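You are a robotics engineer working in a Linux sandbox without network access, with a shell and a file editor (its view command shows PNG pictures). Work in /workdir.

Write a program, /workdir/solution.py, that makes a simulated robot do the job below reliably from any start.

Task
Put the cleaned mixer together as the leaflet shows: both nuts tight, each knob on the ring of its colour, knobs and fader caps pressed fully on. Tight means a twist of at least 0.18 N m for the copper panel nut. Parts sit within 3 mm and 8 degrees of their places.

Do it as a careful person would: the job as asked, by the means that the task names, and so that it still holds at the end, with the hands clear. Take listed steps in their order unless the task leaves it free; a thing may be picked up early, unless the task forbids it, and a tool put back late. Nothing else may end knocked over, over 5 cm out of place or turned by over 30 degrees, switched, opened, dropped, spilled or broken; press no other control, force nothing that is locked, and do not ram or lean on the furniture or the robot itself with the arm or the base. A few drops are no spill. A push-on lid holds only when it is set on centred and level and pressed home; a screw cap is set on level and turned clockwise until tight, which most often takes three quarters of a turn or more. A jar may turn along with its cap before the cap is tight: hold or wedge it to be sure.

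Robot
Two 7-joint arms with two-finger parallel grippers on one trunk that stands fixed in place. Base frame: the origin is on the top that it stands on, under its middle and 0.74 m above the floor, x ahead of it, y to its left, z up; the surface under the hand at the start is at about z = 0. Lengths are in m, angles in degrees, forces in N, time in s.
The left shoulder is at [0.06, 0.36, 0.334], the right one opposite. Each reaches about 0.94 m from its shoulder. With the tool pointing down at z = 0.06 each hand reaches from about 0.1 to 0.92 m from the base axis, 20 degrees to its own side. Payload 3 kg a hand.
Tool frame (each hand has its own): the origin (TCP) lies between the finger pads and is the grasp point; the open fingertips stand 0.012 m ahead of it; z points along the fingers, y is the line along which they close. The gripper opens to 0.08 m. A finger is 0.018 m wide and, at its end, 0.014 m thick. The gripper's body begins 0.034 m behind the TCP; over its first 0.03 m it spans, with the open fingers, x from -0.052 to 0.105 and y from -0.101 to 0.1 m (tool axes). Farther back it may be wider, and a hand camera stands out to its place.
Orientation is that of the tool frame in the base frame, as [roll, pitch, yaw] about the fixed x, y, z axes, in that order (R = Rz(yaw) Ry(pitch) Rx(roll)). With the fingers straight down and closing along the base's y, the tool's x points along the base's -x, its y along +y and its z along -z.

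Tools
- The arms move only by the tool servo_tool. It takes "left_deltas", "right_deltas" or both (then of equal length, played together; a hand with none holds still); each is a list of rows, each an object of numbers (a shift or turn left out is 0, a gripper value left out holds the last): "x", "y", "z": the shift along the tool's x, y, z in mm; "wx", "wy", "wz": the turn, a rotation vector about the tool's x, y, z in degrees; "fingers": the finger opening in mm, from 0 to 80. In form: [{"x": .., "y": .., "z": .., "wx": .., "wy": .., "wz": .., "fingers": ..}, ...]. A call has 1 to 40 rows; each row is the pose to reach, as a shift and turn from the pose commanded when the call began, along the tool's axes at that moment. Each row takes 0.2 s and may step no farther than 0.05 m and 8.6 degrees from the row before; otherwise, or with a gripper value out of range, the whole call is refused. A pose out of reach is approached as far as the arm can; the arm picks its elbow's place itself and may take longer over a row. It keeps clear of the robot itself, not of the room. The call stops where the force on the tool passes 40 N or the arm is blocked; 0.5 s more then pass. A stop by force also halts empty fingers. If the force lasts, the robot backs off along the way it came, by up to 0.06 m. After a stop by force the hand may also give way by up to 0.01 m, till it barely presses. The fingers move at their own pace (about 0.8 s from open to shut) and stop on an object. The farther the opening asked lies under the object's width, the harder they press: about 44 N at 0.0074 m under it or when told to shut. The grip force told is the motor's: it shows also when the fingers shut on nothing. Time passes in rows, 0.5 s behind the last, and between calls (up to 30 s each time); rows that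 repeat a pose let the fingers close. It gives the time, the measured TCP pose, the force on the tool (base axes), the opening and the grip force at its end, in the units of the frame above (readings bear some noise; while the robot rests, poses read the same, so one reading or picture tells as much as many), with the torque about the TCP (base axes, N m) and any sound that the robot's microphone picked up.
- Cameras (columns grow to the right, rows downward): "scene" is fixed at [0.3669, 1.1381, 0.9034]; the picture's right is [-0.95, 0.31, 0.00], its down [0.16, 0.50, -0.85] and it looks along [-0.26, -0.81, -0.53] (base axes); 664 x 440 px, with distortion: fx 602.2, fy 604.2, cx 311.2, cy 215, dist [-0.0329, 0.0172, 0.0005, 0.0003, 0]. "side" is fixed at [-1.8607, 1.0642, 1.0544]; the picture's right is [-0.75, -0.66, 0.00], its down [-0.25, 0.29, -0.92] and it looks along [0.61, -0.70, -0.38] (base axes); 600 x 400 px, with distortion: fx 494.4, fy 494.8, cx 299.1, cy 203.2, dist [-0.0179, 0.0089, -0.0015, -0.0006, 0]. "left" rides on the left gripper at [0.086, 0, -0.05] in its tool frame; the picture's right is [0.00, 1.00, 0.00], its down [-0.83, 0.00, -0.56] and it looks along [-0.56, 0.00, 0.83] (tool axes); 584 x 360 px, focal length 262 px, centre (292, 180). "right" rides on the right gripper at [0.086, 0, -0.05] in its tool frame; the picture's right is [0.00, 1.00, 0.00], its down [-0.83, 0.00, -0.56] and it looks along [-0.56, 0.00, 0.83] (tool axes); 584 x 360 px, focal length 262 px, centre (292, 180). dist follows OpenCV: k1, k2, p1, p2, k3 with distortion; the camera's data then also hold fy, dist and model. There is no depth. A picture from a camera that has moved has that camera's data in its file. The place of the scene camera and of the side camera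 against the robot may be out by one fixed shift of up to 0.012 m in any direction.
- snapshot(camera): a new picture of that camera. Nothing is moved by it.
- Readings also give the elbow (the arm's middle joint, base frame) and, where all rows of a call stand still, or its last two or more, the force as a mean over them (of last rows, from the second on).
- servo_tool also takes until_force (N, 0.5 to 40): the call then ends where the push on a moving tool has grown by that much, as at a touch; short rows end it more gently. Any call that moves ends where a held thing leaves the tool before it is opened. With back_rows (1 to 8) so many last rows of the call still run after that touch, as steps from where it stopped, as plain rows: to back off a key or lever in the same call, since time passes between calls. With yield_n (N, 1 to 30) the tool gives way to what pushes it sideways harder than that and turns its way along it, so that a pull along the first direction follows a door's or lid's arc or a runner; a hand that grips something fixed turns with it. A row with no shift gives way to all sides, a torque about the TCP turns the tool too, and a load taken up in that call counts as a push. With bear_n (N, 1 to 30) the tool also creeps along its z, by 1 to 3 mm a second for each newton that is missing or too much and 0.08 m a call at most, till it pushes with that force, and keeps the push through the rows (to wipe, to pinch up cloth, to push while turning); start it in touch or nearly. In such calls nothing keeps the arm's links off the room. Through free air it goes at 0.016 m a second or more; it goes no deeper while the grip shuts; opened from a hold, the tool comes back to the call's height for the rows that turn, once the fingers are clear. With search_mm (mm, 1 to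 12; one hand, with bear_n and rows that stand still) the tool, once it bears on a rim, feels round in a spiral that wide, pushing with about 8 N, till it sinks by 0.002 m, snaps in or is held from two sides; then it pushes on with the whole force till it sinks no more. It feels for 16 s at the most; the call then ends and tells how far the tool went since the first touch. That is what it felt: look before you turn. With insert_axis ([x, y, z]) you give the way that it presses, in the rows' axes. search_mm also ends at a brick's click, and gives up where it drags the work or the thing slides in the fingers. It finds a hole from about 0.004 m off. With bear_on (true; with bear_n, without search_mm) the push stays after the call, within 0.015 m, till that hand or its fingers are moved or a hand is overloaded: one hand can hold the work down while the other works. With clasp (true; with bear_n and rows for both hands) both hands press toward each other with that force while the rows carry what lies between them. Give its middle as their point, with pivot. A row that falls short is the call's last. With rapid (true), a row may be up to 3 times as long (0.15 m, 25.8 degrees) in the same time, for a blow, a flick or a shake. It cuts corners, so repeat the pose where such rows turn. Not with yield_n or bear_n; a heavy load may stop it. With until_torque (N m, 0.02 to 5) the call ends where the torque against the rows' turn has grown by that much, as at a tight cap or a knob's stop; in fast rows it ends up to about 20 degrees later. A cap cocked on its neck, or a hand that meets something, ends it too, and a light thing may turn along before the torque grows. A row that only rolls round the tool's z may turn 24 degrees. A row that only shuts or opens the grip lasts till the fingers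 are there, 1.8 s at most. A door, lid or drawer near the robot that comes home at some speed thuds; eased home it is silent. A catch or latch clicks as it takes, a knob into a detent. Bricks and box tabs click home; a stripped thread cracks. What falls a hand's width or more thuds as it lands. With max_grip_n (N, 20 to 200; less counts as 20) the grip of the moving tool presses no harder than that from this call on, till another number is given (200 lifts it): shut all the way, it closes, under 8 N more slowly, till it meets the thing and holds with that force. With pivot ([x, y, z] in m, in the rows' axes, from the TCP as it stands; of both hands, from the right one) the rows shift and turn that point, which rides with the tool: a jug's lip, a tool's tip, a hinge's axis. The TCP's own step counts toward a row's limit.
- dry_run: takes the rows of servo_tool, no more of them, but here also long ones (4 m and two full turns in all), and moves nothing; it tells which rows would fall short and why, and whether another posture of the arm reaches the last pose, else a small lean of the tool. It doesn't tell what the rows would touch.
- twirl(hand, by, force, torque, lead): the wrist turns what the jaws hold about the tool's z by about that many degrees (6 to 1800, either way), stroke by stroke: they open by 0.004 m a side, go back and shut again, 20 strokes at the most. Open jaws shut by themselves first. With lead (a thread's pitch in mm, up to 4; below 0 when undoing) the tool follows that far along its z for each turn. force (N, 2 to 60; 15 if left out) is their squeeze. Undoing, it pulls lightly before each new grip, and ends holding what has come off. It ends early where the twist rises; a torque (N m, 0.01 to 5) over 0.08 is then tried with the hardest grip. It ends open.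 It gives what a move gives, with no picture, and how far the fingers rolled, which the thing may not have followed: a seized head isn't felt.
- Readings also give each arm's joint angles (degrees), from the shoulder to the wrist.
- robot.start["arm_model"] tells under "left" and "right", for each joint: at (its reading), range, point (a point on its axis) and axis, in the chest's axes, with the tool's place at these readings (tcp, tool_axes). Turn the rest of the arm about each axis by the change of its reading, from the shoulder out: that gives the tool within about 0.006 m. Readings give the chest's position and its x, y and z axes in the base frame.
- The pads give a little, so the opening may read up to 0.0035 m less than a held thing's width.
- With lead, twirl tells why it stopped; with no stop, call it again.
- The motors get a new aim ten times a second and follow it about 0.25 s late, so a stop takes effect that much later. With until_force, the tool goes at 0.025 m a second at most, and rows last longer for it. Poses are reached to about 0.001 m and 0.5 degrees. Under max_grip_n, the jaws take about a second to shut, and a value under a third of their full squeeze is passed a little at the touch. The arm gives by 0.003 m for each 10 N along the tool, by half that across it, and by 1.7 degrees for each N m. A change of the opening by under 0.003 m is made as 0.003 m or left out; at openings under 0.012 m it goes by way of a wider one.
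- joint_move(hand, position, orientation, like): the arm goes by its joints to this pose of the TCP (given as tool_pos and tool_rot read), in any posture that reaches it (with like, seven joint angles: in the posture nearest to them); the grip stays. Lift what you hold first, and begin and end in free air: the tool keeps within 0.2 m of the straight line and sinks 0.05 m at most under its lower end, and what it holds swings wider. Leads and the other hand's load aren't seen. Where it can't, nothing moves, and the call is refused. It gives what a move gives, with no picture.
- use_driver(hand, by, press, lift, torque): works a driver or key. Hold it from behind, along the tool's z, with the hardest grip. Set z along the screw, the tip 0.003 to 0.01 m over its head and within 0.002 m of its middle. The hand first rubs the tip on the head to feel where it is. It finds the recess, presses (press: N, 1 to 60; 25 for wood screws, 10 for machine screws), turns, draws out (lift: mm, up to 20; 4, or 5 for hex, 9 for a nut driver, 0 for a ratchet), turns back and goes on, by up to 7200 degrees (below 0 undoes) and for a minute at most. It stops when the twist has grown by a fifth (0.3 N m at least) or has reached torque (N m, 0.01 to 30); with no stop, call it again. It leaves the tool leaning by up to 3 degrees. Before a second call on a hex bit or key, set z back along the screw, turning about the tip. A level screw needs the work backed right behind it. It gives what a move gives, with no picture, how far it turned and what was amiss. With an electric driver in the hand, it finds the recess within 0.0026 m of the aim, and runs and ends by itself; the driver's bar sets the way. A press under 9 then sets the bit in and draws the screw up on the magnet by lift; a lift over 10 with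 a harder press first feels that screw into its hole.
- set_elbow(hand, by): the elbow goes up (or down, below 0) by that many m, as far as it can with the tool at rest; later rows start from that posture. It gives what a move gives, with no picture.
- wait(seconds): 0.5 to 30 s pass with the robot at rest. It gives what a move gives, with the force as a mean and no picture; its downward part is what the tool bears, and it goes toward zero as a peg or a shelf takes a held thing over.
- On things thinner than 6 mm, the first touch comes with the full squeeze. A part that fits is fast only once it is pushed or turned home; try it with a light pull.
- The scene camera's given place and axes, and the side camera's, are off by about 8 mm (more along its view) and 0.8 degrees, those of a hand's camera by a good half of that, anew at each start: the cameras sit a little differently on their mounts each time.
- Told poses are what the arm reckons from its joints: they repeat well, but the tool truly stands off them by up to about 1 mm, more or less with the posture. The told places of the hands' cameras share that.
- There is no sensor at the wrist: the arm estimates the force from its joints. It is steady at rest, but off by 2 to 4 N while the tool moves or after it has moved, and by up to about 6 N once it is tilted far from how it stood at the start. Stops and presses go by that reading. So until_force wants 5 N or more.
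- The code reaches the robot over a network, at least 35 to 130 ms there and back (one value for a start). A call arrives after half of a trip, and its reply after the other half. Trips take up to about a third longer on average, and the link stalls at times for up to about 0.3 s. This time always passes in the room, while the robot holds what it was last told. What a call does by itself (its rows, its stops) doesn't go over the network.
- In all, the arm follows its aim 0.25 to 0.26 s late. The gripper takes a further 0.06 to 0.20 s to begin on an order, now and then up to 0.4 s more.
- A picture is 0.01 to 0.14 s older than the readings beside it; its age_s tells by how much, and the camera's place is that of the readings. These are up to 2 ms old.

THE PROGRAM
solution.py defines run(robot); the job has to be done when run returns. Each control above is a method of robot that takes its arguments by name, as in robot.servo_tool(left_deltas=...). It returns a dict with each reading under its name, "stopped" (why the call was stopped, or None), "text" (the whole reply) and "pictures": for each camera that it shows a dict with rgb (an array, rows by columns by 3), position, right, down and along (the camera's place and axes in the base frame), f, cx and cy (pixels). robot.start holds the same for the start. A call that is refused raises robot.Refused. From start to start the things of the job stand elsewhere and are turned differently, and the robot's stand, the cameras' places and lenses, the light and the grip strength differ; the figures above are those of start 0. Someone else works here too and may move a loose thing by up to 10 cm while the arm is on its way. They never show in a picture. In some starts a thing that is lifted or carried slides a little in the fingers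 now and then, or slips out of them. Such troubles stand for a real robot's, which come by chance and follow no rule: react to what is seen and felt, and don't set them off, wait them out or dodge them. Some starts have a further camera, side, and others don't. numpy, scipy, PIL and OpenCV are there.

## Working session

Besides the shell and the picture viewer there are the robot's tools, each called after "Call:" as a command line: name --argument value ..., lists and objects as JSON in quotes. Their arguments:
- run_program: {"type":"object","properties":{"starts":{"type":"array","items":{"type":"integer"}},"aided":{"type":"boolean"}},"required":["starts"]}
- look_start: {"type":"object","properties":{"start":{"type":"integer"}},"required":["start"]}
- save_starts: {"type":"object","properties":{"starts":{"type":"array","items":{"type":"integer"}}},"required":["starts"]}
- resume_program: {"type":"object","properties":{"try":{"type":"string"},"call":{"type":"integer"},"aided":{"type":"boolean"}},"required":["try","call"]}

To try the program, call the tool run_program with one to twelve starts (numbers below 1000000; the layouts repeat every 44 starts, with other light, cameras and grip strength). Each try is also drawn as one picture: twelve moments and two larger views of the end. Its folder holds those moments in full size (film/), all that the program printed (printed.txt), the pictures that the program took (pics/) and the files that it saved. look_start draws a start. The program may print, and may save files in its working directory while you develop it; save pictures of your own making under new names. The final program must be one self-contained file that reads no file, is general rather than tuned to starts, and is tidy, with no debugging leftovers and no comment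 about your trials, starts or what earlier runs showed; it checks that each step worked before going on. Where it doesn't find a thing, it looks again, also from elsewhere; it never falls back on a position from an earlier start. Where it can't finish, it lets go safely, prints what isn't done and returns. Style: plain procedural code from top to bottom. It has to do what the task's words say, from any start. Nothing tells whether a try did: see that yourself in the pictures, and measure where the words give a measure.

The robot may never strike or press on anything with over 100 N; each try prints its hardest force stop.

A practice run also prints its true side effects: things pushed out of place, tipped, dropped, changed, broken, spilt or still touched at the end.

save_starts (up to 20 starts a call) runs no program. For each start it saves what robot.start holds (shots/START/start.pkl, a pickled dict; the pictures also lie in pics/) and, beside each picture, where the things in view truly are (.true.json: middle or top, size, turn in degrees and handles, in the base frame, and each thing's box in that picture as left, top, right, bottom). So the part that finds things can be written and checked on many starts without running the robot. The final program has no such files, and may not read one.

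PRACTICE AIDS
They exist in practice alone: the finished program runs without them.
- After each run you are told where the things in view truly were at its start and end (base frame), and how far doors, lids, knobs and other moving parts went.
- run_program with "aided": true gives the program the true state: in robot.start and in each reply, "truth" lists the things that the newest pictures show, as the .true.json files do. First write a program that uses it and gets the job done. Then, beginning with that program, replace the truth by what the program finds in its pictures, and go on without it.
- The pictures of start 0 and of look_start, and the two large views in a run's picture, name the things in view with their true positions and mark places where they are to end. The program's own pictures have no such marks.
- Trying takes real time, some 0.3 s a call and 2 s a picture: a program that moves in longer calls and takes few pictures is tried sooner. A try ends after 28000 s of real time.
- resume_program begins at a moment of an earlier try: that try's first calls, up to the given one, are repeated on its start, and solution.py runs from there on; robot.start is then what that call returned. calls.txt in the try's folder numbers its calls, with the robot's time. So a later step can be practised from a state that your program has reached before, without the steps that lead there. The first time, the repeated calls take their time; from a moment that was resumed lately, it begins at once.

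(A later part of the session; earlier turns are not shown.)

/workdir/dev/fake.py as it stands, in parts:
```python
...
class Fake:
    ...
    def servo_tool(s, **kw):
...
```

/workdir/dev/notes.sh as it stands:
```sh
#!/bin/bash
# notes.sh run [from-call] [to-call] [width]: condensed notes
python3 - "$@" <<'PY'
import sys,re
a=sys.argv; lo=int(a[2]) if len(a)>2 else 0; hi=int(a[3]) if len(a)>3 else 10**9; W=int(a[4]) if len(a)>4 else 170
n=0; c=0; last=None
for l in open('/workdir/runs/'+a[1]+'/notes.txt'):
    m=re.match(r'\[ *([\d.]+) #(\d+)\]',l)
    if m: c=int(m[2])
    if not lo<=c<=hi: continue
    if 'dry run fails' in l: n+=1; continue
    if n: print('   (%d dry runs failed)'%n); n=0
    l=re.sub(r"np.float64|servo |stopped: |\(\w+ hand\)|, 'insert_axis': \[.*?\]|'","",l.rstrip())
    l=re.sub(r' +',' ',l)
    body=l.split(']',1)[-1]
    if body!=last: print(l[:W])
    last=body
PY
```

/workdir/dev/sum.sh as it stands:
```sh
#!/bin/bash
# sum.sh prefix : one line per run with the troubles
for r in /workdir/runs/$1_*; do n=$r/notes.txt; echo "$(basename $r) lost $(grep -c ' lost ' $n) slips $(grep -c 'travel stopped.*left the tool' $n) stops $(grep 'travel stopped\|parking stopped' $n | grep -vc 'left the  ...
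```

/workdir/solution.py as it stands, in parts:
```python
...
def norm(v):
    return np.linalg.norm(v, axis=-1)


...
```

View /tmp/p.png

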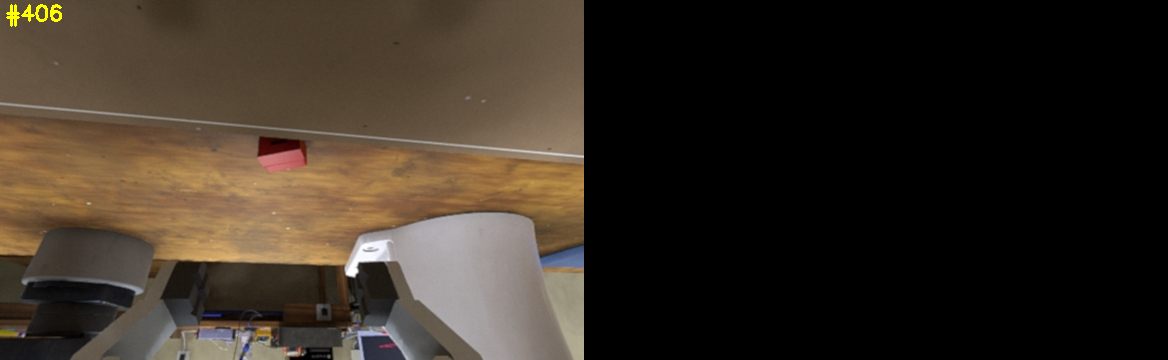

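Call:
run_program --starts '[89,91,92,95,97,98,99,100,103,104,108,109]'

```text
start 89: the program ran to its end; ended at 1170 s after 480 calls; force stops 0; side effects: none; picture: runs/037_start89/film.png
truly, at the start (base frame, m): channel card middle [0.42, -0.17, 0.031], turned -90.0 degrees; channel card middle [0.475, -0.277, 0.031], turned 78.0 degrees; channel card middle [0.362, -0.39, 0.031], turned 46.0 degrees; mixer panel middle [0.41, 0.26, 0.04], turned -90.0 degrees; copper panel nut middle [0.27, -0.019, 0.019], turned 57.0 degrees; copper panel nut middle [0.222, 0.229, 0.019], turned 175.0 degrees; blue knob middle [0.216, -0.124, 0.021], turned 58.0 degrees; white knob middle [0.18, 0.239, 0.009], turned 35.0 degrees; fader cap middle [0.196, -0.193, 0.012], turned -48.0 degrees; blue knob middle [0.191, 0.174, 0.009], turned -24.0 degrees; white knob middle [0.296, 0.321, 0.021], turned 36.0 degrees; fader cap middle [0.19, -0.015, 0.007], turned 12.0 degrees; blue knob middle [0.241, 0.162, 0.021], turned 87.0 degrees; white knob middle [0.23, 0.045, 0.021], turned 0.0 degrees; fader cap middle [0.217, -0.357, 0.02], turned 28.0 degrees; mixer leaflet middle [0.642, 0.013, 0.133], turned -89.0 degrees
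truly, at the end (base frame, m): channel card middle [0.417, 0.056, 0.049], turned -90.0 degrees; channel card middle [0.417, 0.001, 0.049], turned -90.0 degrees; channel card middle [0.416, -0.054, 0.049], turned -90.0 degrees; mixer panel middle [0.417, 0.001, 0.068], turned -90.0 degrees; copper panel nut middle [0.482, -0.09, 0.062], turned 46.0 degrees; copper panel nut middle [0.482, 0.092, 0.062], turned -152.0 degrees; blue knob middle [0.454, -0.054, 0.065], turned 149.0 degrees; white knob middle [0.42, 0.055, 0.065], turned -110.0 degrees; fader cap middle [0.376, -0.054, 0.064], turned -90.0 degrees; blue knob middle [0.455, 0.055, 0.065], turned -23.0 degrees; white knob middle [0.42, 0.001, 0.065], turned 21.0 degrees; fader cap middle [0.377, 0.056, 0.064], turned -90.0 degrees; blue knob middle [0.455, 0.001, 0.065], turned -8.0 degrees; white knob middle [0.419, -0.054, 0.065], turned -92.0 degrees; fader cap middle [0.377, 0.0, 0.064], turned 90.0 degrees; work shorts middle [0.228, -0.82, 0.003], its own corners (two of the hem, then the upper outer ends) [[-0.01, -0.503, 0.006], [-0.009, -1.137, 0.006], [0.47, -1.018, 0.007], [0.469, -0.625, 0.011]], the middle of its top edge [0.47, -0.82, 0.002], 100% lying open
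The mixer is put together.

start 91: the program ran to its end; ended at 1038 s after 445 calls; force stops 0; side effects: none; picture: runs/037_start91/film.png
truly, at the start (base frame, m): channel card middle [0.42, -0.17, 0.031], turned -90.0 degrees; channel card middle [0.398, -0.258, 0.031], turned 85.0 degrees; channel card middle [0.364, -0.375, 0.031], turned 81.0 degrees; mixer panel middle [0.41, 0.26, 0.04], turned -90.0 degrees; copper panel nut middle [0.242, -0.01, 0.019], turned 162.0 degrees; copper panel nut middle [0.181, 0.219, 0.007], turned 116.0 degrees; blue knob middle [0.276, -0.154, 0.021], turned 179.0 degrees; white knob middle [0.24, 0.063, 0.021], turned -166.0 degrees; fader cap middle [0.212, -0.276, 0.02], turned -29.0 degrees; blue knob middle [0.259, -0.071, 0.021], turned -74.0 degrees; white knob middle [0.221, 0.303, 0.021], turned 118.0 degrees; fader cap middle [0.269, -0.302, 0.02], turned -166.0 degrees; blue knob middle [0.174, -0.109, 0.009], turned -97.0 degrees; white knob middle [0.178, -0.047, 0.009], turned -149.0 degrees; fader cap middle [0.195, -0.174, 0.007], turned 103.0 degrees; mixer leaflet middle [0.635, -0.034, 0.133], turned -89.0 degrees
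truly, at the end (base frame, m): channel card middle [0.416, 0.054, 0.049], turned -90.0 degrees; channel card middle [0.415, -0.002, 0.049], turned -91.0 degrees; channel card middle [0.415, -0.057, 0.049], turned -90.0 degrees; mixer panel middle [0.415, -0.001, 0.068], turned -91.0 degrees; copper panel nut middle [0.481, -0.092, 0.062], turned 135.0 degrees; copper panel nut middle [0.482, 0.09, 0.062], turned -7.0 degrees; blue knob middle [0.453, -0.002, 0.065], turned -92.0 degrees; white knob middle [0.418, -0.057, 0.065], turned -158.0 degrees; fader cap middle [0.375, -0.001, 0.064], turned 89.0 degrees; blue knob middle [0.453, -0.057, 0.065], turned -90.0 degrees; white knob middle [0.419, 0.054, 0.065], turned -20.0 degrees; fader cap middle [0.375, -0.056, 0.064], turned -91.0 degrees; blue knob middle [0.454, 0.054, 0.065], turned -68.0 degrees; white knob middle [0.418, -0.002, 0.065], turned -115.0 degrees; fader cap middle [0.376, 0.054, 0.064], turned 89.0 degrees; door lever middle [0.664, 0.762, 0.281], turned to -0.0 degrees (shut 0.0, open 40.0)
truly, parts that move: door lever turns from 0 (shut) to 40 (open) degrees: -0 at the start, -0 to -0 on the way, -0 at the end
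The mixer is put together.

start 92: the program ran to its end; ended at 996 s after 425 calls; force stops 0; side effects: none; picture: runs/037_start92/film.png
truly, at the start (base frame, m): channel card middle [0.44, -0.173, 0.031], turned -84.0 degrees; channel card middle [0.413, -0.257, 0.031], turned -85.0 degrees; channel card middle [0.47, -0.328, 0.031], turned 93.0 degrees; mixer panel middle [0.41, 0.26, 0.04], turned -90.0 degrees; copper panel nut middle [0.284, 0.301, 0.019], turned 58.0 degrees; copper panel nut middle [0.288, 0.149, 0.019], turned -2.0 degrees; blue knob middle [0.224, -0.237, 0.021], turned 175.0 degrees; white knob middle [0.306, 0.088, 0.021], turned -54.0 degrees; fader cap middle [0.182, -0.168, 0.008], turned -96.0 degrees; blue knob middle [0.195, 0.082, 0.009], turned -10.0 degrees; white knob middle [0.191, -0.029, 0.009], turned 139.0 degrees; fader cap middle [0.178, -0.075, 0.008], turned -44.0 degrees; blue knob middle [0.212, 0.011, 0.021], turned -18.0 degrees; white knob middle [0.26, 0.045, 0.021], turned 63.0 degrees; fader cap middle [0.226, -0.277, 0.02], turned 58.0 degrees; mixer leaflet middle [0.646, -0.058, 0.133], turned -89.0 degrees
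truly, at the end (base frame, m): channel card middle [0.416, 0.056, 0.049], turned -90.0 degrees; channel card middle [0.417, 0.001, 0.049], turned -90.0 degrees; channel card middle [0.416, -0.054, 0.049], turned -90.0 degrees; mixer panel middle [0.416, 0.002, 0.068], turned -90.0 degrees; copper panel nut middle [0.482, 0.092, 0.062], turned 47.0 degrees; copper panel nut middle [0.482, -0.09, 0.062], turned -68.0 degrees; blue knob middle [0.454, 0.056, 0.065], turned -80.0 degrees; white knob middle [0.42, 0.001, 0.065], turned -60.0 degrees; fader cap middle [0.377, 0.001, 0.064], turned -90.0 degrees; blue knob middle [0.455, 0.001, 0.065], turned -10.0 degrees; white knob middle [0.419, 0.056, 0.065], turned 157.0 degrees; fader cap middle [0.376, -0.054, 0.064], turned -90.0 degrees; blue knob middle [0.454, -0.054, 0.065], turned -48.0 degrees; white knob middle [0.419, -0.054, 0.065], turned 77.0 degrees; fader cap middle [0.376, 0.056, 0.064], turned 90.0 degrees; work shorts middle [0.228, -0.82, 0.003], its own corners (two of the hem, then the upper outer ends) [[-0.01, -0.503, 0.006], [-0.01, -1.137, 0.006], [0.47, -1.018, 0.007], [0.469, -0.625, 0.011]], the middle of its top edge [0.47, -0.82, 0.002], 100% lying open
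The mixer is put together.

start 95: the program ran to its end; ended at 1059 s after 464 calls; force stops 0; side effects: none; picture: runs/037_start95/film.png
truly, at the start (base frame, m): channel card middle [0.42, -0.27, 0.031], turned -90.0 degrees; channel card middle [0.501, -0.468, 0.031], turned -160.0 degrees; channel card middle [0.364, -0.493, 0.031], turned 52.0 degrees; mixer panel middle [0.41, 0.16, 0.04], turned -90.0 degrees; copper panel nut middle [0.193, 0.042, 0.007], turned 107.0 degrees; copper panel nut middle [0.195, 0.147, 0.007], turned -79.0 degrees; blue knob middle [0.24, -0.363, 0.021], turned -158.0 degrees; white knob middle [0.166, -0.083, 0.009], turned -40.0 degrees; fader cap middle [0.271, -0.45, 0.02], turned -180.0 degrees; blue knob middle [0.234, -0.212, 0.021], turned 150.0 degrees; white knob middle [0.191, -0.106, 0.009], turned 17.0 degrees; fader cap middle [0.221, -0.461, 0.02], turned -77.0 degrees; blue knob middle [0.266, 0.081, 0.021], turned 120.0 degrees; white knob middle [0.173, -0.212, 0.009], turned 130.0 degrees; fader cap middle [0.265, -0.124, 0.02], turned -16.0 degrees; mixer leaflet middle [0.641, -0.1, 0.133], turned -90.0 degrees
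truly, at the end (base frame, m): channel card middle [0.415, -0.044, 0.049], turned -90.0 degrees; channel card middle [0.415, -0.099, 0.049], turned -90.0 degrees; channel card middle [0.415, -0.155, 0.049], turned -90.0 degrees; mixer panel middle [0.415, -0.099, 0.068], turned -90.0 degrees; copper panel nut middle [0.48, -0.191, 0.062], turned 137.0 degrees; copper panel nut middle [0.481, -0.009, 0.062], turned -48.0 degrees; blue knob middle [0.453, -0.045, 0.065], turned -9.0 degrees; white knob middle [0.418, -0.155, 0.065], turned -10.0 degrees; fader cap middle [0.375, -0.099, 0.064], turned -90.0 degrees; blue knob middle [0.453, -0.099, 0.065], turned -120.0 degrees; white knob middle [0.418, -0.099, 0.065], turned 18.0 degrees; fader cap middle [0.375, -0.044, 0.064], turned -90.0 degrees; blue knob middle [0.453, -0.155, 0.065], turned 109.0 degrees; white knob middle [0.418, -0.044, 0.065], turned -158.0 degrees; fader cap middle [0.375, -0.155, 0.064], turned -90.0 degrees; door lever middle [0.664, 0.662, 0.281], turned to -0.0 degrees (shut 0.0, open 40.0)
truly, parts that move: door lever turns from 0 (shut) to 40 (open) degrees: -0 at the start, -0 to -0 on the way, -0 at the end
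The mixer is put together.

start 97: the program ran to its end; ended at 1148 s after 483 calls; force stops 0; side effects: none; picture: runs/037_start97/film.png
truly, at the start (base frame, m): channel card middle [0.42, -0.17, 0.031], turned -90.0 degrees; channel card middle [0.42, -0.245, 0.031], turned 90.0 degrees; channel card middle [0.442, -0.41, 0.03], turned 4.0 degrees; mixer panel middle [0.41, 0.26, 0.04], turned -90.0 degrees; copper panel nut middle [0.245, -0.124, 0.019], turned -12.0 degrees; copper panel nut middle [0.268, 0.085, 0.019], turned -97.0 degrees; blue knob middle [0.278, 0.012, 0.021], turned 88.0 degrees; white knob middle [0.264, 0.179, 0.021], turned 98.0 degrees; fader cap middle [0.244, -0.018, 0.02], turned -65.0 degrees; white knob middle [0.244, 0.138, 0.021], turned -166.0 degrees; fader cap middle [0.179, -0.265, 0.008], turned -111.0 degrees; blue knob middle [0.275, 0.326, 0.021], turned 146.0 degrees; white knob middle [0.192, 0.068, 0.009], turned -177.0 degrees; fader cap middle [0.26, -0.379, 0.02], turned -60.0 degrees; mixer leaflet middle [0.64, 0.002, 0.133], turned -91.0 degrees; mixer case middle [0.415, 0.0, 0.037], turned -90.0 degrees
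truly, at the end (base frame, m): channel card middle [0.416, 0.054, 0.049], turned -91.0 degrees; channel card middle [0.416, -0.001, 0.049], turned -91.0 degrees; channel card middle [0.416, -0.055, 0.049], turned -91.0 degrees; mixer panel middle [0.416, -0.001, 0.068], turned -90.0 degrees; copper panel nut middle [0.482, 0.09, 0.062], turned 104.0 degrees; copper panel nut middle [0.481, -0.092, 0.062], turned -115.0 degrees; blue knob middle [0.454, -0.055, 0.065], turned 116.0 degrees; white knob middle [0.419, 0.054, 0.065], turned 67.0 degrees; fader cap middle [0.376, -0.054, 0.064], turned -91.0 degrees; blue knob middle [0.454, 0.054, 0.065], turned 122.0 degrees; white knob middle [0.419, -0.001, 0.065], turned 106.0 degrees; fader cap middle [0.376, 0.054, 0.064], turned -91.0 degrees; blue knob middle [0.454, -0.001, 0.065], turned 26.0 degrees; white knob middle [0.419, -0.055, 0.065], turned -152.0 degrees; fader cap middle [0.376, -0.001, 0.064], turned 90.0 degrees; work shorts middle [0.228, -0.82, 0.003], its own corners (two of the hem, then the upper outer ends) [[-0.01, -0.503, 0.006], [-0.009, -1.137, 0.006], [0.47, -1.018, 0.007], [0.469, -0.625, 0.011]], the middle of its top edge [0.47, -0.82, 0.002], 100% lying open
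The mixer is put together.

start 98: the program ran to its end; ended at 1152 s after 477 calls; force stops 0; side effects: none; picture: runs/037_start98/film.png
truly, at the start (base frame, m): channel card middle [0.42, -0.27, 0.031], turned -90.0 degrees; channel card middle [0.42, -0.345, 0.031], turned 90.0 degrees; channel card middle [0.356, -0.493, 0.031], turned 142.0 degrees; mixer panel middle [0.41, 0.16, 0.04], turned -90.0 degrees; copper panel nut middle [0.172, 0.031, 0.007], turned -173.0 degrees; copper panel nut middle [0.169, 0.101, 0.007], turned 165.0 degrees; blue knob middle [0.168, -0.037, 0.009], turned -120.0 degrees; white knob middle [0.299, 0.08, 0.021], turned -164.0 degrees; fader cap middle [0.263, -0.466, 0.02], turned 58.0 degrees; blue knob middle [0.284, -0.332, 0.021], turned 176.0 degrees; white knob middle [0.282, -0.105, 0.021], turned -178.0 degrees; fader cap middle [0.201, -0.092, 0.014], turned 52.0 degrees; blue knob middle [0.212, 0.235, 0.021], turned -164.0 degrees; white knob middle [0.215, -0.262, 0.021], turned 41.0 degrees; fader cap middle [0.232, -0.374, 0.02], turned -144.0 degrees; mixer leaflet middle [0.649, -0.069, 0.133], turned -90.0 degrees
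truly, at the end (base frame, m): channel card middle [0.416, -0.044, 0.049], turned -91.0 degrees; channel card middle [0.416, -0.1, 0.049], turned -90.0 degrees; channel card middle [0.415, -0.154, 0.049], turned -90.0 degrees; mixer panel middle [0.415, -0.099, 0.068], turned -91.0 degrees; copper panel nut middle [0.48, -0.191, 0.062], turned 134.0 degrees; copper panel nut middle [0.482, -0.009, 0.062], turned 133.0 degrees; blue knob middle [0.453, -0.155, 0.065], turned -156.0 degrees; white knob middle [0.418, -0.154, 0.065], turned -169.0 degrees; fader cap middle [0.375, -0.154, 0.064], turned 89.0 degrees; blue knob middle [0.454, -0.1, 0.065], turned -99.0 degrees; white knob middle [0.419, -0.1, 0.065], turned 166.0 degrees; fader cap middle [0.376, -0.044, 0.064], turned 89.0 degrees; blue knob middle [0.454, -0.044, 0.065], turned 90.0 degrees; white knob middle [0.419, -0.044, 0.065], turned 159.0 degrees; fader cap middle [0.376, -0.1, 0.064], turned -91.0 degrees; work shorts middle [0.228, -0.92, 0.003], its own corners (two of the hem, then the upper outer ends) [[-0.01, -0.603, 0.006], [-0.009, -1.237, 0.006], [0.47, -1.118, 0.007], [0.469, -0.725, 0.011]], the middle of its top edge [0.47, -0.92, 0.002], 100% lying open
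The mixer is put together.

start 99: the program ran to its end; ended at 1076 s after 457 calls; force stops 0; side effects: none; picture: runs/037_start99/film.png
truly, at the start (base frame, m): channel card middle [0.382, -0.203, 0.031], turned 123.0 degrees; channel card middle [0.488, -0.305, 0.031], turned -1.0 degrees; channel card middle [0.373, -0.363, 0.031], turned -76.0 degrees; mixer panel middle [0.41, 0.26, 0.04], turned -90.0 degrees; copper panel nut middle [0.28, 0.127, 0.019], turned 39.0 degrees; copper panel nut middle [0.18, -0.024, 0.007], turned -2.0 degrees; blue knob middle [0.211, -0.304, 0.021], turned -132.0 degrees; white knob middle [0.301, 0.333, 0.021], turned 141.0 degrees; fader cap middle [0.239, -0.206, 0.02], turned -135.0 degrees; blue knob middle [0.295, -0.292, 0.021], turned -155.0 degrees; white knob middle [0.244, 0.278, 0.021], turned -98.0 degrees; fader cap middle [0.263, 0.083, 0.02], turned -119.0 degrees; blue knob middle [0.199, -0.191, 0.009], turned -105.0 degrees; white knob middle [0.247, -0.09, 0.021], turned -90.0 degrees; fader cap middle [0.197, -0.265, 0.008], turned 35.0 degrees; mixer leaflet middle [0.644, 0.043, 0.133], turned -88.0 degrees
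truly, at the end (base frame, m): channel card middle [0.417, 0.054, 0.049], turned -91.0 degrees; channel card middle [0.416, -0.002, 0.049], turned -91.0 degrees; channel card middle [0.415, -0.057, 0.049], turned -91.0 degrees; mixer panel middle [0.416, -0.002, 0.068], turned -91.0 degrees; copper panel nut middle [0.483, 0.089, 0.062], turned 36.0 degrees; copper panel nut middle [0.48, -0.093, 0.062], turned 15.0 degrees; blue knob middle [0.455, 0.053, 0.065], turned 30.0 degrees; white knob middle [0.419, -0.002, 0.065], turned 50.0 degrees; fader cap middle [0.376, -0.001, 0.064], turned -91.0 degrees; blue knob middle [0.453, -0.058, 0.065], turned -67.0 degrees; white knob middle [0.42, 0.054, 0.065], turned -114.0 degrees; fader cap middle [0.375, -0.056, 0.064], turned -92.0 degrees; blue knob middle [0.454, -0.003, 0.065], turned -112.0 degrees; white knob middle [0.418, -0.057, 0.065], turned -62.0 degrees; fader cap middle [0.377, 0.054, 0.064], turned 89.0 degrees; work shorts middle [0.228, -0.82, 0.003], its own corners (two of the hem, then the upper outer ends) [[-0.01, -0.503, 0.006], [-0.009, -1.137, 0.006], [0.47, -1.018, 0.007], [0.469, -0.625, 0.011]], the middle of its top edge [0.47, -0.82, 0.002], 100% lying open
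The mixer is put together.

start 100: the program ran to its end; ended at 1024 s after 464 calls; force stops 0; side effects: none; picture: runs/037_start100/film.png
truly, at the start (base frame, m): channel card middle [0.42, -0.17, 0.031], turned -90.0 degrees; channel card middle [0.42, -0.245, 0.031], turned 90.0 degrees; channel card middle [0.47, -0.391, 0.031], turned 146.0 degrees; mixer panel middle [0.41, 0.26, 0.04], turned -90.0 degrees; copper panel nut middle [0.215, 0.32, 0.019], turned -75.0 degrees; copper panel nut middle [0.224, 0.259, 0.019], turned -117.0 degrees; blue knob middle [0.17, -0.113, 0.009], turned 55.0 degrees; white knob middle [0.195, 0.071, 0.009], turned -36.0 degrees; fader cap middle [0.256, 0.013, 0.02], turned 41.0 degrees; blue knob middle [0.241, 0.102, 0.021], turned 43.0 degrees; white knob middle [0.172, -0.013, 0.009], turned 0.0 degrees; fader cap middle [0.224, -0.112, 0.02], turned -13.0 degrees; blue knob middle [0.238, -0.054, 0.021], turned -47.0 degrees; white knob middle [0.242, -0.204, 0.021], turned -113.0 degrees; fader cap middle [0.182, -0.233, 0.008], turned -90.0 degrees; mixer leaflet middle [0.639, -0.027, 0.133], turned -92.0 degrees
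truly, at the end (base frame, m): channel card middle [0.416, 0.054, 0.049], turned -91.0 degrees; channel card middle [0.415, 0.0, 0.049], turned -90.0 degrees; channel card middle [0.414, -0.055, 0.049], turned -90.0 degrees; mixer panel middle [0.415, 0.0, 0.068], turned -91.0 degrees; copper panel nut middle [0.482, 0.09, 0.062], turned 145.0 degrees; copper panel nut middle [0.481, -0.092, 0.062], turned 149.0 degrees; blue knob middle [0.454, 0.054, 0.065], turned 159.0 degrees; white knob middle [0.417, -0.055, 0.065], turned -36.0 degrees; fader cap middle [0.374, -0.055, 0.064], turned 89.0 degrees; blue knob middle [0.453, 0.0, 0.065], turned 14.0 degrees; white knob middle [0.419, 0.054, 0.065], turned 68.0 degrees; fader cap middle [0.375, 0.0, 0.064], turned -90.0 degrees; blue knob middle [0.452, -0.056, 0.065], turned -64.0 degrees; white knob middle [0.418, 0.0, 0.065], turned -84.0 degrees; fader cap middle [0.376, 0.055, 0.064], turned -91.0 degrees; work shorts middle [0.228, -0.82, 0.003], its own corners (two of the hem, then the upper outer ends) [[-0.01, -0.503, 0.006], [-0.009, -1.137, 0.006], [0.47, -1.018, 0.007], [0.469, -0.625, 0.011]], the middle of its top edge [0.47, -0.82, 0.002], 100% lying open
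truly, parts that move: door lever turns from 0 (shut) to 40 (open) degrees: -0 at the start, -0 to -0 on the way, -0 at the end
The mixer is put together.

start 103: the program ran to its end; ended at 1330 s after 555 calls; force stops 0; side effects: none; picture: runs/037_start103/film.png
truly, at the start (base frame, m): channel card middle [0.42, -0.27, 0.031], turned -90.0 degrees; channel card middle [0.465, -0.496, 0.031], turned 71.0 degrees; channel card middle [0.513, -0.404, 0.031], turned -99.0 degrees; mixer panel middle [0.41, 0.16, 0.04], turned -90.0 degrees; copper panel nut middle [0.19, 0.183, 0.012], turned 106.0 degrees; copper panel nut middle [0.185, -0.121, 0.007], turned -99.0 degrees; blue knob middle [0.289, -0.427, 0.021], turned 37.0 degrees; white knob middle [0.169, -0.161, 0.009], turned -155.0 degrees; fader cap middle [0.193, -0.275, 0.008], turned 165.0 degrees; blue knob middle [0.196, 0.131, 0.009], turned 35.0 degrees; white knob middle [0.294, 0.169, 0.021], turned 132.0 degrees; fader cap middle [0.227, -0.266, 0.02], turned -35.0 degrees; blue knob middle [0.2, -0.181, 0.009], turned 177.0 degrees; white knob middle [0.271, 0.064, 0.021], turned 87.0 degrees; fader cap middle [0.242, -0.352, 0.02], turned 145.0 degrees; mixer leaflet middle [0.646, -0.088, 0.133], turned -90.0 degrees
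truly, at the end (base frame, m): channel card middle [0.417, -0.045, 0.049], turned -90.0 degrees; channel card middle [0.416, -0.155, 0.049], turned -90.0 degrees; channel card middle [0.415, -0.1, 0.049], turned -90.0 degrees; mixer panel middle [0.417, -0.1, 0.068], turned -90.0 degrees; copper panel nut middle [0.482, -0.009, 0.062], turned -49.0 degrees; copper panel nut middle [0.481, -0.191, 0.062], turned -139.0 degrees; blue knob middle [0.453, -0.1, 0.065], turned 81.0 degrees; white knob middle [0.42, -0.045, 0.065], turned -61.0 degrees; fader cap middle [0.377, -0.045, 0.064], turned -90.0 degrees; blue knob middle [0.454, -0.155, 0.065], turned 35.0 degrees; white knob middle [0.418, -0.1, 0.065], turned 102.0 degrees; fader cap middle [0.376, -0.155, 0.064], turned 90.0 degrees; blue knob middle [0.455, -0.045, 0.065], turned 177.0 degrees; white knob middle [0.419, -0.155, 0.065], turned 57.0 degrees; fader cap middle [0.375, -0.1, 0.064], turned -90.0 degrees; work shorts middle [0.228, -0.92, 0.003], its own corners (two of the hem, then the upper outer ends) [[-0.01, -0.603, 0.006], [-0.01, -1.237, 0.006], [0.47, -1.118, 0.007], [0.469, -0.725, 0.011]], the middle of its top edge [0.47, -0.92, 0.002], 100% lying open
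The mixer is put together.

start 104: the program ran to its end; ended at 1127 s after 467 calls; force stops 0; side effects: none; picture: runs/037_start104/film.png
truly, at the start (base frame, m): channel card middle [0.42, -0.17, 0.031], turned -90.0 degrees; channel card middle [0.42, -0.245, 0.031], turned 90.0 degrees; channel card middle [0.435, -0.339, 0.031], turned 88.0 degrees; mixer panel middle [0.41, 0.26, 0.04], turned -90.0 degrees; copper panel nut middle [0.228, 0.183, 0.019], turned -47.0 degrees; copper panel nut middle [0.219, 0.318, 0.019], turned 140.0 degrees; blue knob middle [0.286, -0.307, 0.021], turned 51.0 degrees; white knob middle [0.237, 0.114, 0.021], turned -149.0 degrees; fader cap middle [0.235, -0.37, 0.02], turned -44.0 degrees; blue knob middle [0.299, -0.196, 0.021], turned -157.0 degrees; white knob middle [0.201, -0.075, 0.009], turned 64.0 degrees; fader cap middle [0.216, -0.248, 0.02], turned -90.0 degrees; blue knob middle [0.166, 0.137, 0.009], turned 65.0 degrees; white knob middle [0.235, -0.045, 0.021], turned 123.0 degrees; fader cap middle [0.188, -0.194, 0.007], turned 25.0 degrees; mixer leaflet middle [0.643, 0.076, 0.133], turned -91.0 degrees
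truly, at the end (base frame, m): channel card middle [0.416, 0.055, 0.049], turned -90.0 degrees; channel card middle [0.415, 0.0, 0.049], turned -90.0 degrees; channel card middle [0.415, -0.055, 0.049], turned -91.0 degrees; mixer panel middle [0.415, 0.0, 0.068], turned -91.0 degrees; copper panel nut middle [0.481, -0.092, 0.062], turned -97.0 degrees; copper panel nut middle [0.483, 0.09, 0.061], turned -1.0 degrees; blue knob middle [0.454, 0.055, 0.065], turned 141.0 degrees; white knob middle [0.418, 0.0, 0.065], turned 120.0 degrees; fader cap middle [0.375, 0.0, 0.064], turned -90.0 degrees; blue knob middle [0.453, -0.056, 0.065], turned -68.0 degrees; white knob middle [0.419, 0.055, 0.065], turned 64.0 degrees; fader cap middle [0.375, -0.054, 0.064], turned 89.0 degrees; blue knob middle [0.453, 0.0, 0.065], turned -39.0 degrees; white knob middle [0.418, -0.055, 0.065], turned 152.0 degrees; fader cap middle [0.376, 0.055, 0.064], turned -90.0 degrees; door lever middle [0.664, 0.761, 0.281], turned to -0.0 degrees (shut 0.0, open 40.0)
truly, parts that move: door lever turns from 0 (shut) to 40 (open) degrees: -0 at the start, -0 to -0 on the way, -0 at the end
The mixer is put together.

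start 108: the program ran to its end; ended at 1210 s after 519 calls; force stops 1, the hardest at 46 N; side effects: none; picture: runs/037_start108/film.png
truly, at the start (base frame, m): channel card middle [0.42, -0.17, 0.031], turned -90.0 degrees; channel card middle [0.452, -0.28, 0.031], turned 89.0 degrees; channel card middle [0.395, -0.388, 0.031], turned -123.0 degrees; mixer panel middle [0.41, 0.26, 0.04], turned -90.0 degrees; copper panel nut middle [0.248, 0.163, 0.019], turned 27.0 degrees; copper panel nut middle [0.226, 0.092, 0.019], turned 12.0 degrees; blue knob middle [0.243, -0.145, 0.021], turned 114.0 degrees; white knob middle [0.215, 0.03, 0.021], turned 173.0 degrees; fader cap middle [0.292, -0.101, 0.02], turned -16.0 degrees; blue knob middle [0.285, -0.199, 0.021], turned 109.0 degrees; white knob middle [0.272, 0.233, 0.021], turned 176.0 degrees; fader cap middle [0.246, -0.183, 0.02], turned -24.0 degrees; blue knob middle [0.182, -0.004, 0.008], turned 88.0 degrees; white knob middle [0.199, -0.337, 0.009], turned 164.0 degrees; fader cap middle [0.243, -0.37, 0.02], turned -42.0 degrees; mixer leaflet middle [0.645, 0.014, 0.133], turned -90.0 degrees
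truly, at the end (base frame, m): channel card middle [0.415, 0.054, 0.049], turned -90.0 degrees; channel card middle [0.415, 0.0, 0.049], turned -90.0 degrees; channel card middle [0.415, -0.055, 0.049], turned -90.0 degrees; mixer panel middle [0.415, 0.0, 0.068], turned -90.0 degrees; copper panel nut middle [0.481, -0.091, 0.062], turned -38.0 degrees; copper panel nut middle [0.481, 0.091, 0.062], turned -107.0 degrees; blue knob middle [0.453, -0.055, 0.065], turned -156.0 degrees; white knob middle [0.418, 0.0, 0.065], turned 114.0 degrees; fader cap middle [0.375, -0.055, 0.064], turned -90.0 degrees; blue knob middle [0.453, 0.0, 0.065], turned 116.0 degrees; white knob middle [0.418, -0.055, 0.065], turned 85.0 degrees; fader cap middle [0.375, 0.0, 0.064], turned 91.0 degrees; blue knob middle [0.453, 0.054, 0.065], turned 113.0 degrees; white knob middle [0.418, 0.054, 0.065], turned -22.0 degrees; fader cap middle [0.375, 0.054, 0.064], turned -90.0 degrees; door lever middle [0.664, 0.761, 0.281], turned to -0.0 degrees (shut 0.0, open 40.0)
truly, parts that move: door lever turns from 0 (shut) to 40 (open) degrees: -0 at the start, -0 to -0 on the way, -0 at the end
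The mixer is put together.

start 109: the program ran to its end; ended at 1109 s after 469 calls; force stops 0; side effects: none; picture: runs/037_start109/film.png
truly, at the start (base frame, m): channel card middle [0.42, -0.17, 0.031], turned -90.0 degrees; channel card middle [0.42, -0.245, 0.031], turned 90.0 degrees; channel card middle [0.478, -0.392, 0.031], turned -176.0 degrees; mixer panel middle [0.41, 0.26, 0.04], turned -90.0 degrees; copper panel nut middle [0.226, 0.118, 0.019], turned 162.0 degrees; copper panel nut middle [0.248, 0.063, 0.019], turned 86.0 degrees; blue knob middle [0.171, -0.289, 0.009], turned 36.0 degrees; white knob middle [0.225, 0.213, 0.021], turned -179.0 degrees; fader cap middle [0.297, 0.116, 0.02], turned 129.0 degrees; blue knob middle [0.3, -0.084, 0.021], turned -104.0 degrees; white knob middle [0.212, -0.032, 0.021], turned -172.0 degrees; fader cap middle [0.186, -0.219, 0.007], turned -36.0 degrees; blue knob middle [0.277, 0.308, 0.021], turned -128.0 degrees; white knob middle [0.275, -0.329, 0.021], turned 68.0 degrees; fader cap middle [0.295, -0.377, 0.02], turned -179.0 degrees; mixer leaflet middle [0.644, -0.014, 0.133], turned -91.0 degrees
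truly, at the end (base frame, m): channel card middle [0.416, 0.055, 0.049], turned -91.0 degrees; channel card middle [0.415, 0.0, 0.049], turned -90.0 degrees; channel card middle [0.415, -0.055, 0.049], turned -90.0 degrees; mixer panel middle [0.415, 0.0, 0.068], turned -91.0 degrees; copper panel nut middle [0.482, 0.091, 0.062], turned 147.0 degrees; copper panel nut middle [0.481, -0.091, 0.062], turned 56.0 degrees; blue knob middle [0.454, 0.055, 0.065], turned 127.0 degrees; white knob middle [0.418, 0.0, 0.065], turned 135.0 degrees; fader cap middle [0.375, -0.054, 0.064], turned 90.0 degrees; blue knob middle [0.453, -0.055, 0.065], turned -105.0 degrees; white knob middle [0.418, -0.055, 0.065], turned 168.0 degrees; fader cap middle [0.376, 0.055, 0.064], turned 89.0 degrees; blue knob middle [0.453, -0.001, 0.065], turned -159.0 degrees; white knob middle [0.419, 0.055, 0.065], turned -172.0 degrees; fader cap middle [0.375, 0.0, 0.064], turned -91.0 degrees; work shorts middle [0.228, -0.82, 0.003], its own corners (two of the hem, then the upper outer ends) [[-0.01, -0.503, 0.006], [-0.009, -1.137, 0.006], [0.47, -1.018, 0.007], [0.469, -0.625, 0.011]], the middle of its top edge [0.47, -0.82, 0.002], 100% lying open
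The mixer is put together.
```

```bash
cd /workdir; dev/sum.sh 037 | cut -c1-140; dev/notes.sh 037_start108 0 9999 230 | grep -B6 -A4 'its limit'; grep -h -o "heard: .*" runs/037_*/notes.txt | sort | uniq -c | sort -rn | head
```

```text
037_start100 lost 0 slips 0 stops 1 nograsp 0 setdown 2 dry 21 jm 5 probes 0 tip 0 limit 0 leant 0 tight 6,6, END [] []
037_start103 lost 1 slips 1 stops 0 nograsp 0 setdown 8 dry 0 jm 8 probes 0 tip 0 limit 0 leant 0 tight 6,6, END [] []
037_start104 lost 0 slips 0 stops 0 nograsp 0 setdown 3 dry 0 jm 8 probes 0 tip 0 limit 0 leant 0 tight 6,6, END [] []
037_start108 lost 1 slips 1 stops 0 nograsp 0 setdown 5 dry 0 jm 6 probes 3 tip 0 limit 1 leant 0 tight 6,6, END [] []
037_start109 lost 0 slips 0 stops 0 nograsp 0 setdown 4 dry 0 jm 10 probes 0 tip 0 limit 0 leant 0 tight 6,6, END [] []
037_start89 lost 1 slips 0 stops 0 nograsp 0 setdown 3 dry 0 jm 9 probes 0 tip 0 limit 0 leant 0 tight 6,6, END [] []
037_start91 lost 0 slips 0 stops 0 nograsp 0 setdown 2 dry 0 jm 7 probes 0 tip 0 limit 0 leant 0 tight 6,6, END [] []
037_start92 lost 1 slips 0 stops 0 nograsp 0 setdown 0 dry 0 jm 7 probes 0 tip 0 limit 0 leant 0 tight 6,6, END [] []
037_start95 lost 0 slips 1 stops 0 nograsp 0 setdown 2 dry 0 jm 3 probes 0 tip 0 limit 0 leant 0 tight 6,6, END [] []
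037_start97 lost 1 slips 0 stops 0 nograsp 0 setdown 1 dry 0 jm 8 probes 7 tip 0 limit 0 leant 0 tight 7,6, END [] []
037_start98 lost 0 slips 0 stops 0 nograsp 0 setdown 3 dry 0 jm 11 probes 0 tip 0 limit 0 leant 0 tight 6,6, END [] []
037_start99 lost 0 slips 0 stops 0 nograsp 0 setdown 2 dry 0 jm 7 probes 2 tip 0 limit 0 leant 0 tight 6,6, END [] []
[1179.0 #502] gripped 21.5 for 21.0 30.5 off [-0.5 0.82 0.2 ]
[1184.5 #505] mixer (415.1 0.5 30.1 | yaw 0.5 tilt 0.1) 1.0
[1184.5 #505] in hand cap [-0.03 -0.05 0.26] 1.0
[1192.7 #509] [left] 22 {until_force: 7} row 19 : touch pos [375.4 55.8 72.4] F [-1.7, -1.1, 1.2] M [0.27, -0.15, -0.03] w 0.0215 30.7
[1192.7 #509] rests at 0.7 [0. 0.]
[1194.3 #510] [left] 5 {bear_n: 20} None pos [375.6 55.6 71.9] F [-4.7, 3.6, 20.1] M [0.25, -0.1, -0.02] w 0.0215 30.8
[1196.0 #511] [left] 5 {bear_n: 28} row 5 : the force on the tool passed its limit at 46 N (the readings are from after the stop) pos [375.6 55.4 71.2] F [-1.2, -0.4, 1.4] M [0.22, -0.01, -0.02] w 0.0215 30.9
[1196.0 #511] text: heard: snap
[1196.0 #511] pressed to -0.5 [heard: snap]
[1198.6 #513] CHECKPOINT final
[1203.9 #517] mixer (414.7 0.4 30.3 | yaw 0.3 tilt 0.1) 0.97
    108 heard: snap']
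    108 heard: snap
```

```bash
cd /workdir && for r in runs/033_* runs/037_* ; do grep "until_torque" $r/notes.txt | sed -E "s/.*servo \['(\w+)'\].*stopped: (None|row [0-9]+).* M \[.*, .*, (.*)\] w (.*)/\1 \2 Mz \3 w \4/" | tr '\n' ';' | sed "s/^/$(basename $r) /"; echo; done; dev/notes.sh 037_start97 0 9999 200 | grep -A32 -m1 "grasp nut" | cut -c1-170
```

```text
033_start44 right row 5 Mz 0.09 w 0.0226 26.2;right row 8 Mz 0.01 w 0.0228 26.6;
033_start46 right row 8 Mz -0.07 w 0.023 28.4;right row 2 Mz -0.09 w 0.023 27.9;
033_start49 right row 3 Mz -0.03 w 0.0229 30.2;right row 5 Mz -0.18 w 0.0226 30.5;
033_start50 right row 4 Mz -0.16 w 0.0226 32.1;right row 4 Mz -0.11 w 0.0226 32.3;
033_start52 right row 3 Mz -0.49 w 0.0227 28.5;right row 4 Mz -0.25 w 0.0227 28.3;
033_start57 right row 4 Mz -0.15 w 0.0227 28.8;right row 3 Mz -0.21 w 0.0227 28.7;
033_start58 right row 2 Mz -0.09 w 0.0227 34.7;right row 3 Mz -0.11 w 0.0226 33.8;
033_start61 right row 2 Mz 0.12 w 0.0228 32.4;right row 5 Mz 0.06 w 0.0224 32.9;
033_start62 right row 8 Mz 0.08 w 0.0229 24.2;right row 2 Mz -0.04 w 0.0229 24.2;
033_start63 right row 4 Mz 0.1 w 0.0228 28.5;right row 4 Mz 0.04 w 0.0228 28.2;
033_start67 right row 7 Mz -0.21 w 0.0227 23.6;left row 3 Mz -0.08 w 0.0227 25.2;
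033_start69 right row 3 Mz -0.23 w 0.0227 28.3;right row 5 Mz -0.1 w 0.0227 27.8;
037_start100 right row 2 Mz -0.29 w 0.0231 29.4;right row 2 Mz 0.09 w 0.0231 28.8;
037_start103 right row 6 Mz -0.14 w 0.0227 28.0;right row 6 Mz -0.04 w 0.0229 28.1;
037_start104 right row 2 Mz 0.07 w 0.0227 34.3;right row 2 Mz -0.08 w 0.023 33.8;
037_start108 right row 2 Mz 0.09 w 0.0226 30.4;right row 5 Mz 0.05 w 0.0226 30.8;
037_start109 right row 2 Mz -0.26 w 0.0229 26.3;right row 3 Mz -0.19 w 0.0231 26.0;
037_start89 right row 3 Mz -0.12 w 0.0226 28.1;right row 3 Mz 0.03 w 0.0229 28.3;
037_start91 right row 3 Mz -0.02 w 0.0227 27.9;right row 2 Mz 0.04 w 0.0227 28.6;
037_start92 right row 2 Mz -0.12 w 0.0227 30.4;right row 3 Mz -0.02 w 0.0227 28.1;
037_start95 right row 3 Mz -0.24 w 0.0228 26.5;right row 5 Mz -0.3 w 0.0228 24.9;
037_start97 right None Mz 0.17 w 0.0231 24.7;right row 9 Mz -0.06 w 0.0229 25.9;left row 3 Mz -0.08 w 0.0226 24.6;
037_start98 right row 4 Mz -0.18 w 0.0229 31.1;right row 5 Mz -0.24 w 0.0229 30.9;
037_start99 right row 3 Mz 0.08 w 0.0228 32.0;right row 8 Mz -0.14 w 0.0225 31.9;
[ 251.7 #149] grasp nut right (268 85 26.5 yaw 60 pitch 0) straight cost 11 open 35
[ 275.2 #151] face 0 0.91 [0.01 0.01] tilt was 0
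[ 275.2 #151] face 180 0.5 [-0.03 0.12] tilt was 0
[ 275.2 #151] agreement 1
[ 275.2 #151] inspect nut (267.4 85.4 19.0 | yaw 0.0 tilt 0.0)
[ 275.2 #152] grasp nut right (267 85 26.5 yaw 45 pitch 0) straight cost 11 open 35
[ 285.1 #155] gripped 22.6 for 22.6 43.9 off [ 0.2 -0.45 0.4 ]
[ 289.4 #158] mixer (415.1 1.1 30.4 | yaw -0.2 tilt 0.1) 0.93
[ 289.4 #158] in hand nut [ 0.02 -0.1 0.41] 1.0
[ 296.8 #162] [right] 22 {until_force: 7} row 11 : touch pos [480.4 -90.6 75.5] F [-2.3, -0.1, 0.6] M [-0.03, -0.14, -0.03] w 0.0226 43.5
[ 298.0 #163] [right] 12 {until_force: 7} row 3 : touch pos [480.4 -90.6 75.5] F [-2.4, 0.0, 0.5] M [-0.05, -0.14, -0.04] w 0.0226 44.2
[ 298.0 #163] rests at 6.6 [0. 0.]
[ 301.2 #165] [right] 8 {} None pos [480.5 -90. 75. ] F [-2.0, -0.2, 3.8] M [0.12, -0.05, -0.13] w 0.0226 44.0
[ 302.8 #166] [right] 8 {until_force: 7} row 5 : touch pos [480.2 -90.2 75. ] F [-1.7, -0.3, 0.8] M [0.12, -0.04, -0.14] w 0.0226 44.2
[ 302.8 #166] pulled up 0.0
[ 412.3 #190] [right] 20 {until_torque: 0.2} None pos [480.3 -90.8 67.7] F [-4.4, -2.6, 0.7] M [0.08, -0.03, 0.17] w 0.0231 24.7
[ 428.0 #196] [right] 20 {until_torque: 0.2} row 9 : the torque grew by the amount asked pos [481.6 -91.3 68.2] F [-2.1, 0.9, -0.9] M [-0.17, -0.16, -0.06] w 0.0229 25.9
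[ 429.2 #197] tight at round 7
[ 431.6 #199] CHECKPOINT step1
[ 442.3 #202] joint_move {hand: right, position: [0.36, -0.62, 0.28]} None pos [ 359.7 -619.8 280.5] F [-2.4, 1.5, 0.2] M [-0.05, -0.34, -0.04] w 0.0348 q [-40.0, -22.5, 
[ 442.3 #203] grasp nut left (245 -124 26.5 yaw -90 pitch 0) straight cost 11 open 35
[ 450.3 #206] face 0 1.0 [0.03 0.11] tilt was 0
[ 450.3 #206] face 180 0.53 [-0.03 -0.21] tilt was 0
[ 450.3 #206] agreement 1
[ 450.3 #206] inspect nut (244.9 -123.9 19.0 | yaw 0.0 tilt 0.0)
[ 450.3 #207] grasp nut left (245 -124 26.5 yaw -90 pitch 0) straight cost 11 open 35
[ 460.6 #210] gripped 22.6 for 22.6 44.1 off [ 0.54 -0.12 0.19]
[ 466.6 #213] mixer (415.5 -1.3 30.3 | yaw 0.1 tilt 0.1) 0.96
[ 466.6 #213] in hand nut [ 0.1 -0.17 -0.32] 1.0
[ 473.5 #217] [left] 23 {until_force: 7} row 9 : touch pos [481. 90.5 79.1] F [0.9, -0.3, 0.8] M [0.0, 0.14, 0.11] w 0.0226 44.2
[ 474.7 #218] [left] 15 {until_force: 7} row 3 : touch pos [481. 90.5 79.1] F [0.7, -0.4, 1.0] M [0.01, 0.14, 0.11] w 0.0226 43.3
[ 474.7 #218] rests at 9.6 [0. 0.]
[ 477.9 #220] [left] 8 {} None pos [481. 91.1 78.6] F [-2.1, 2.4, 5.4] M [-0.09, 0.17, 0.02] w 0.0226 44.0
```

```bash
cd /workdir && ls dev | tr '\n' ' '; cat > dev/probe_tight.py <<'EOF'
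import numpy as np
def run(robot):
    s = robot.start
    hand = min(('left', 'right'), key=lambda h: s[h + '_tool_pos'][2])
    def nut():
        r = robot.snapshot(camera=hand)
        p = np.array(r[hand + '_tool_pos'] if hand + '_tool_pos' in r else s[hand + '_tool_pos'])
        ts = [t for t in r['truth'] if 'panel nut' in t['name']]
        t = min(ts, key=lambda t: np.linalg.norm(np.array(t['centre']) - p))
        pa = [t for t in r['truth'] if 'mixer panel' in t['name']]
        return t['yaw'], t['centre'][2], pa and pa[0]['yaw']
    def go(rows, **k):
        r = robot.servo_tool(**{hand + '_deltas': rows}, **k)
        return r
    def steps(n, d):
        out = []
        for _ in range(n):
            r = go([{'wz': d}, {'wz': d}])
            out.append(r[hand + '_moment'][2])
        return out, r[hand + '_tool_rot'][2], r[hand + '_gripper_force'], [l for l in r['text'].splitlines() if 'heard' in l]
    print('start', nut())
    go([{'wz': a} for a in (-20, -40, -50)])
    print('free', steps(6, 1.5), nut())
    go([{'fingers': 0}] * 2, max_grip_n=32)
    print('grip32', steps(10, 1.5), nut())
    print('grip32', steps(4, 5), nut())
    go([{'fingers': 31}] * 2, max_grip_n=200)
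    print('free', steps(4, 1.5), nut())
    go([{'fingers': 0}] * 2, max_grip_n=200)
    print('full', steps(10, 1.5), nut())
    print('full', steps(4, 5), nut())
    go([{'fingers': 31}] * 2)
    print('free', steps(4, 1.5), nut())
EOF
cp dev/probe_tight.py solution.py
```

```text
a1.py a10.py a11.py a12.py a13.py a14.py a15.py a16.py a17.py a18.py a19.py a2.py a20.py a21.py a3.py a30.py a31.py a32.py a33.py a34.py a35.py a36.py a4.py a40.py a41.py a42.py a43.py a44.py a5.py a50.py a51.py a52.py a53.py a6.py a60.py a61.py a62.py a7.py a8.py a9.py base.py bench.py build.sh cal_left0.npy cal_right0.npy dbg.py e20.py e30.py e31.py e32.py edit.py empty.py fake.py geo.py header.txt kin.py lib.py lint.py m1.py m2.py m3.py m_park.py m_q.py m_reach.py m_reach2.py m_stuck.py mont.py notes.sh p1.py p2.py p3.py p4.py pics.py strip.py sum.sh t1.py t2.py tools.py 
```

Call:
resume_program --try "037_start97" --call 191 --aided true

```text
start 97: the program ran to its end; ended at 467 s after 55 calls; force stops 0; side effects: none; picture: runs/038_start97/film.png
truly, at the start (base frame, m): channel card middle [0.42, -0.17, 0.031], turned -90.0 degrees; channel card middle [0.42, -0.245, 0.031], turned 90.0 degrees; channel card middle [0.442, -0.41, 0.03], turned 4.0 degrees; mixer panel middle [0.41, 0.26, 0.04], turned -90.0 degrees; copper panel nut middle [0.245, -0.124, 0.019], turned -12.0 degrees; copper panel nut middle [0.268, 0.085, 0.019], turned -97.0 degrees; blue knob middle [0.278, 0.012, 0.021], turned 88.0 degrees; white knob middle [0.264, 0.179, 0.021], turned 98.0 degrees; fader cap middle [0.244, -0.018, 0.02], turned -65.0 degrees; white knob middle [0.244, 0.138, 0.021], turned -166.0 degrees; fader cap middle [0.179, -0.265, 0.008],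 turned -111.0 degrees; blue knob middle [0.275, 0.326, 0.021], turned 146.0 degrees; white knob middle [0.192, 0.068, 0.009], turned -177.0 degrees; fader cap middle [0.26, -0.379, 0.02], turned -60.0 degrees; mixer leaflet middle [0.64, 0.002, 0.133], turned -91.0 degrees; mixer case middle [0.415, 0.0, 0.037], turned -90.0 degrees
truly, at the end (base frame, m): channel card middle [0.415, 0.056, 0.049], turned -90.0 degrees; channel card middle [0.415, 0.0, 0.049], turned -90.0 degrees; channel card middle [0.415, -0.054, 0.049], turned -90.0 degrees; mixer panel middle [0.415, -0.001, 0.068], turned -90.0 degrees; copper panel nut middle [0.245, -0.124, 0.019], turned -12.0 degrees; copper panel nut middle [0.481, -0.091, 0.061], turned -120.0 degrees; blue knob middle [0.278, 0.012, 0.021], turned 88.0 degrees; white knob middle [0.264, 0.179, 0.021], turned 98.0 degrees; fader cap middle [0.244, -0.018, 0.02], turned -65.0 degrees; white knob middle [0.244, 0.138, 0.021], turned -166.0 degrees; fader cap middle [0.179, -0.265, 0.008], turned -111.0 degrees; blue knob middle [0.275, 0.326, 0.021], turned 146.0 degrees; white knob middle [0.192, 0.068, 0.009], turned -177.0 degrees; fader cap middle [0.26, -0.379, 0.02], turned -60.0 degrees; mixer case middle [0.415, 0.0, 0.037], turned -90.0 degrees; brown job board middle [0.365, 0.0, 0.012], turned -90.0 degrees
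start (-114.0, 0.062, -90.0)
free ([0.06, 0.08, 0.14, 0.11, 0.12, 0.11], 176.0, 0.0, []) (-114.0, 0.062, -90.0)
grip32 ([0.09, 0.08, 0.25, 0.34, 0.28, 0.27, 0.33, 0.23, 0.27, 0.25], 161.1, 27.4, []) (-114.0, 0.061, -90.0)
grip32 ([0.14, 0.18, 0.13, 0.15], 141.2, 25.8, []) (-114.0, 0.062, -90.0)
free ([-0.06, -0.04, -0.07, -0.07], 134.8, 0.1, []) (-114.0, 0.062, -90.0)
full ([0.12, 0.24, 0.32, 0.25, 0.29, 0.23, 0.19, 0.17, 0.18, 0.04], 120.1, 44.3, []) (-117.0, 0.062, -90.0)
full ([-0.03, -0.04, 0.31, 0.33], 100.7, 43.9, []) (-120.0, 0.061, -90.0)
free ([-0.09, -0.06, -0.12, -0.12], 93.6, 0.0, []) (-120.0, 0.061, -90.0)
```

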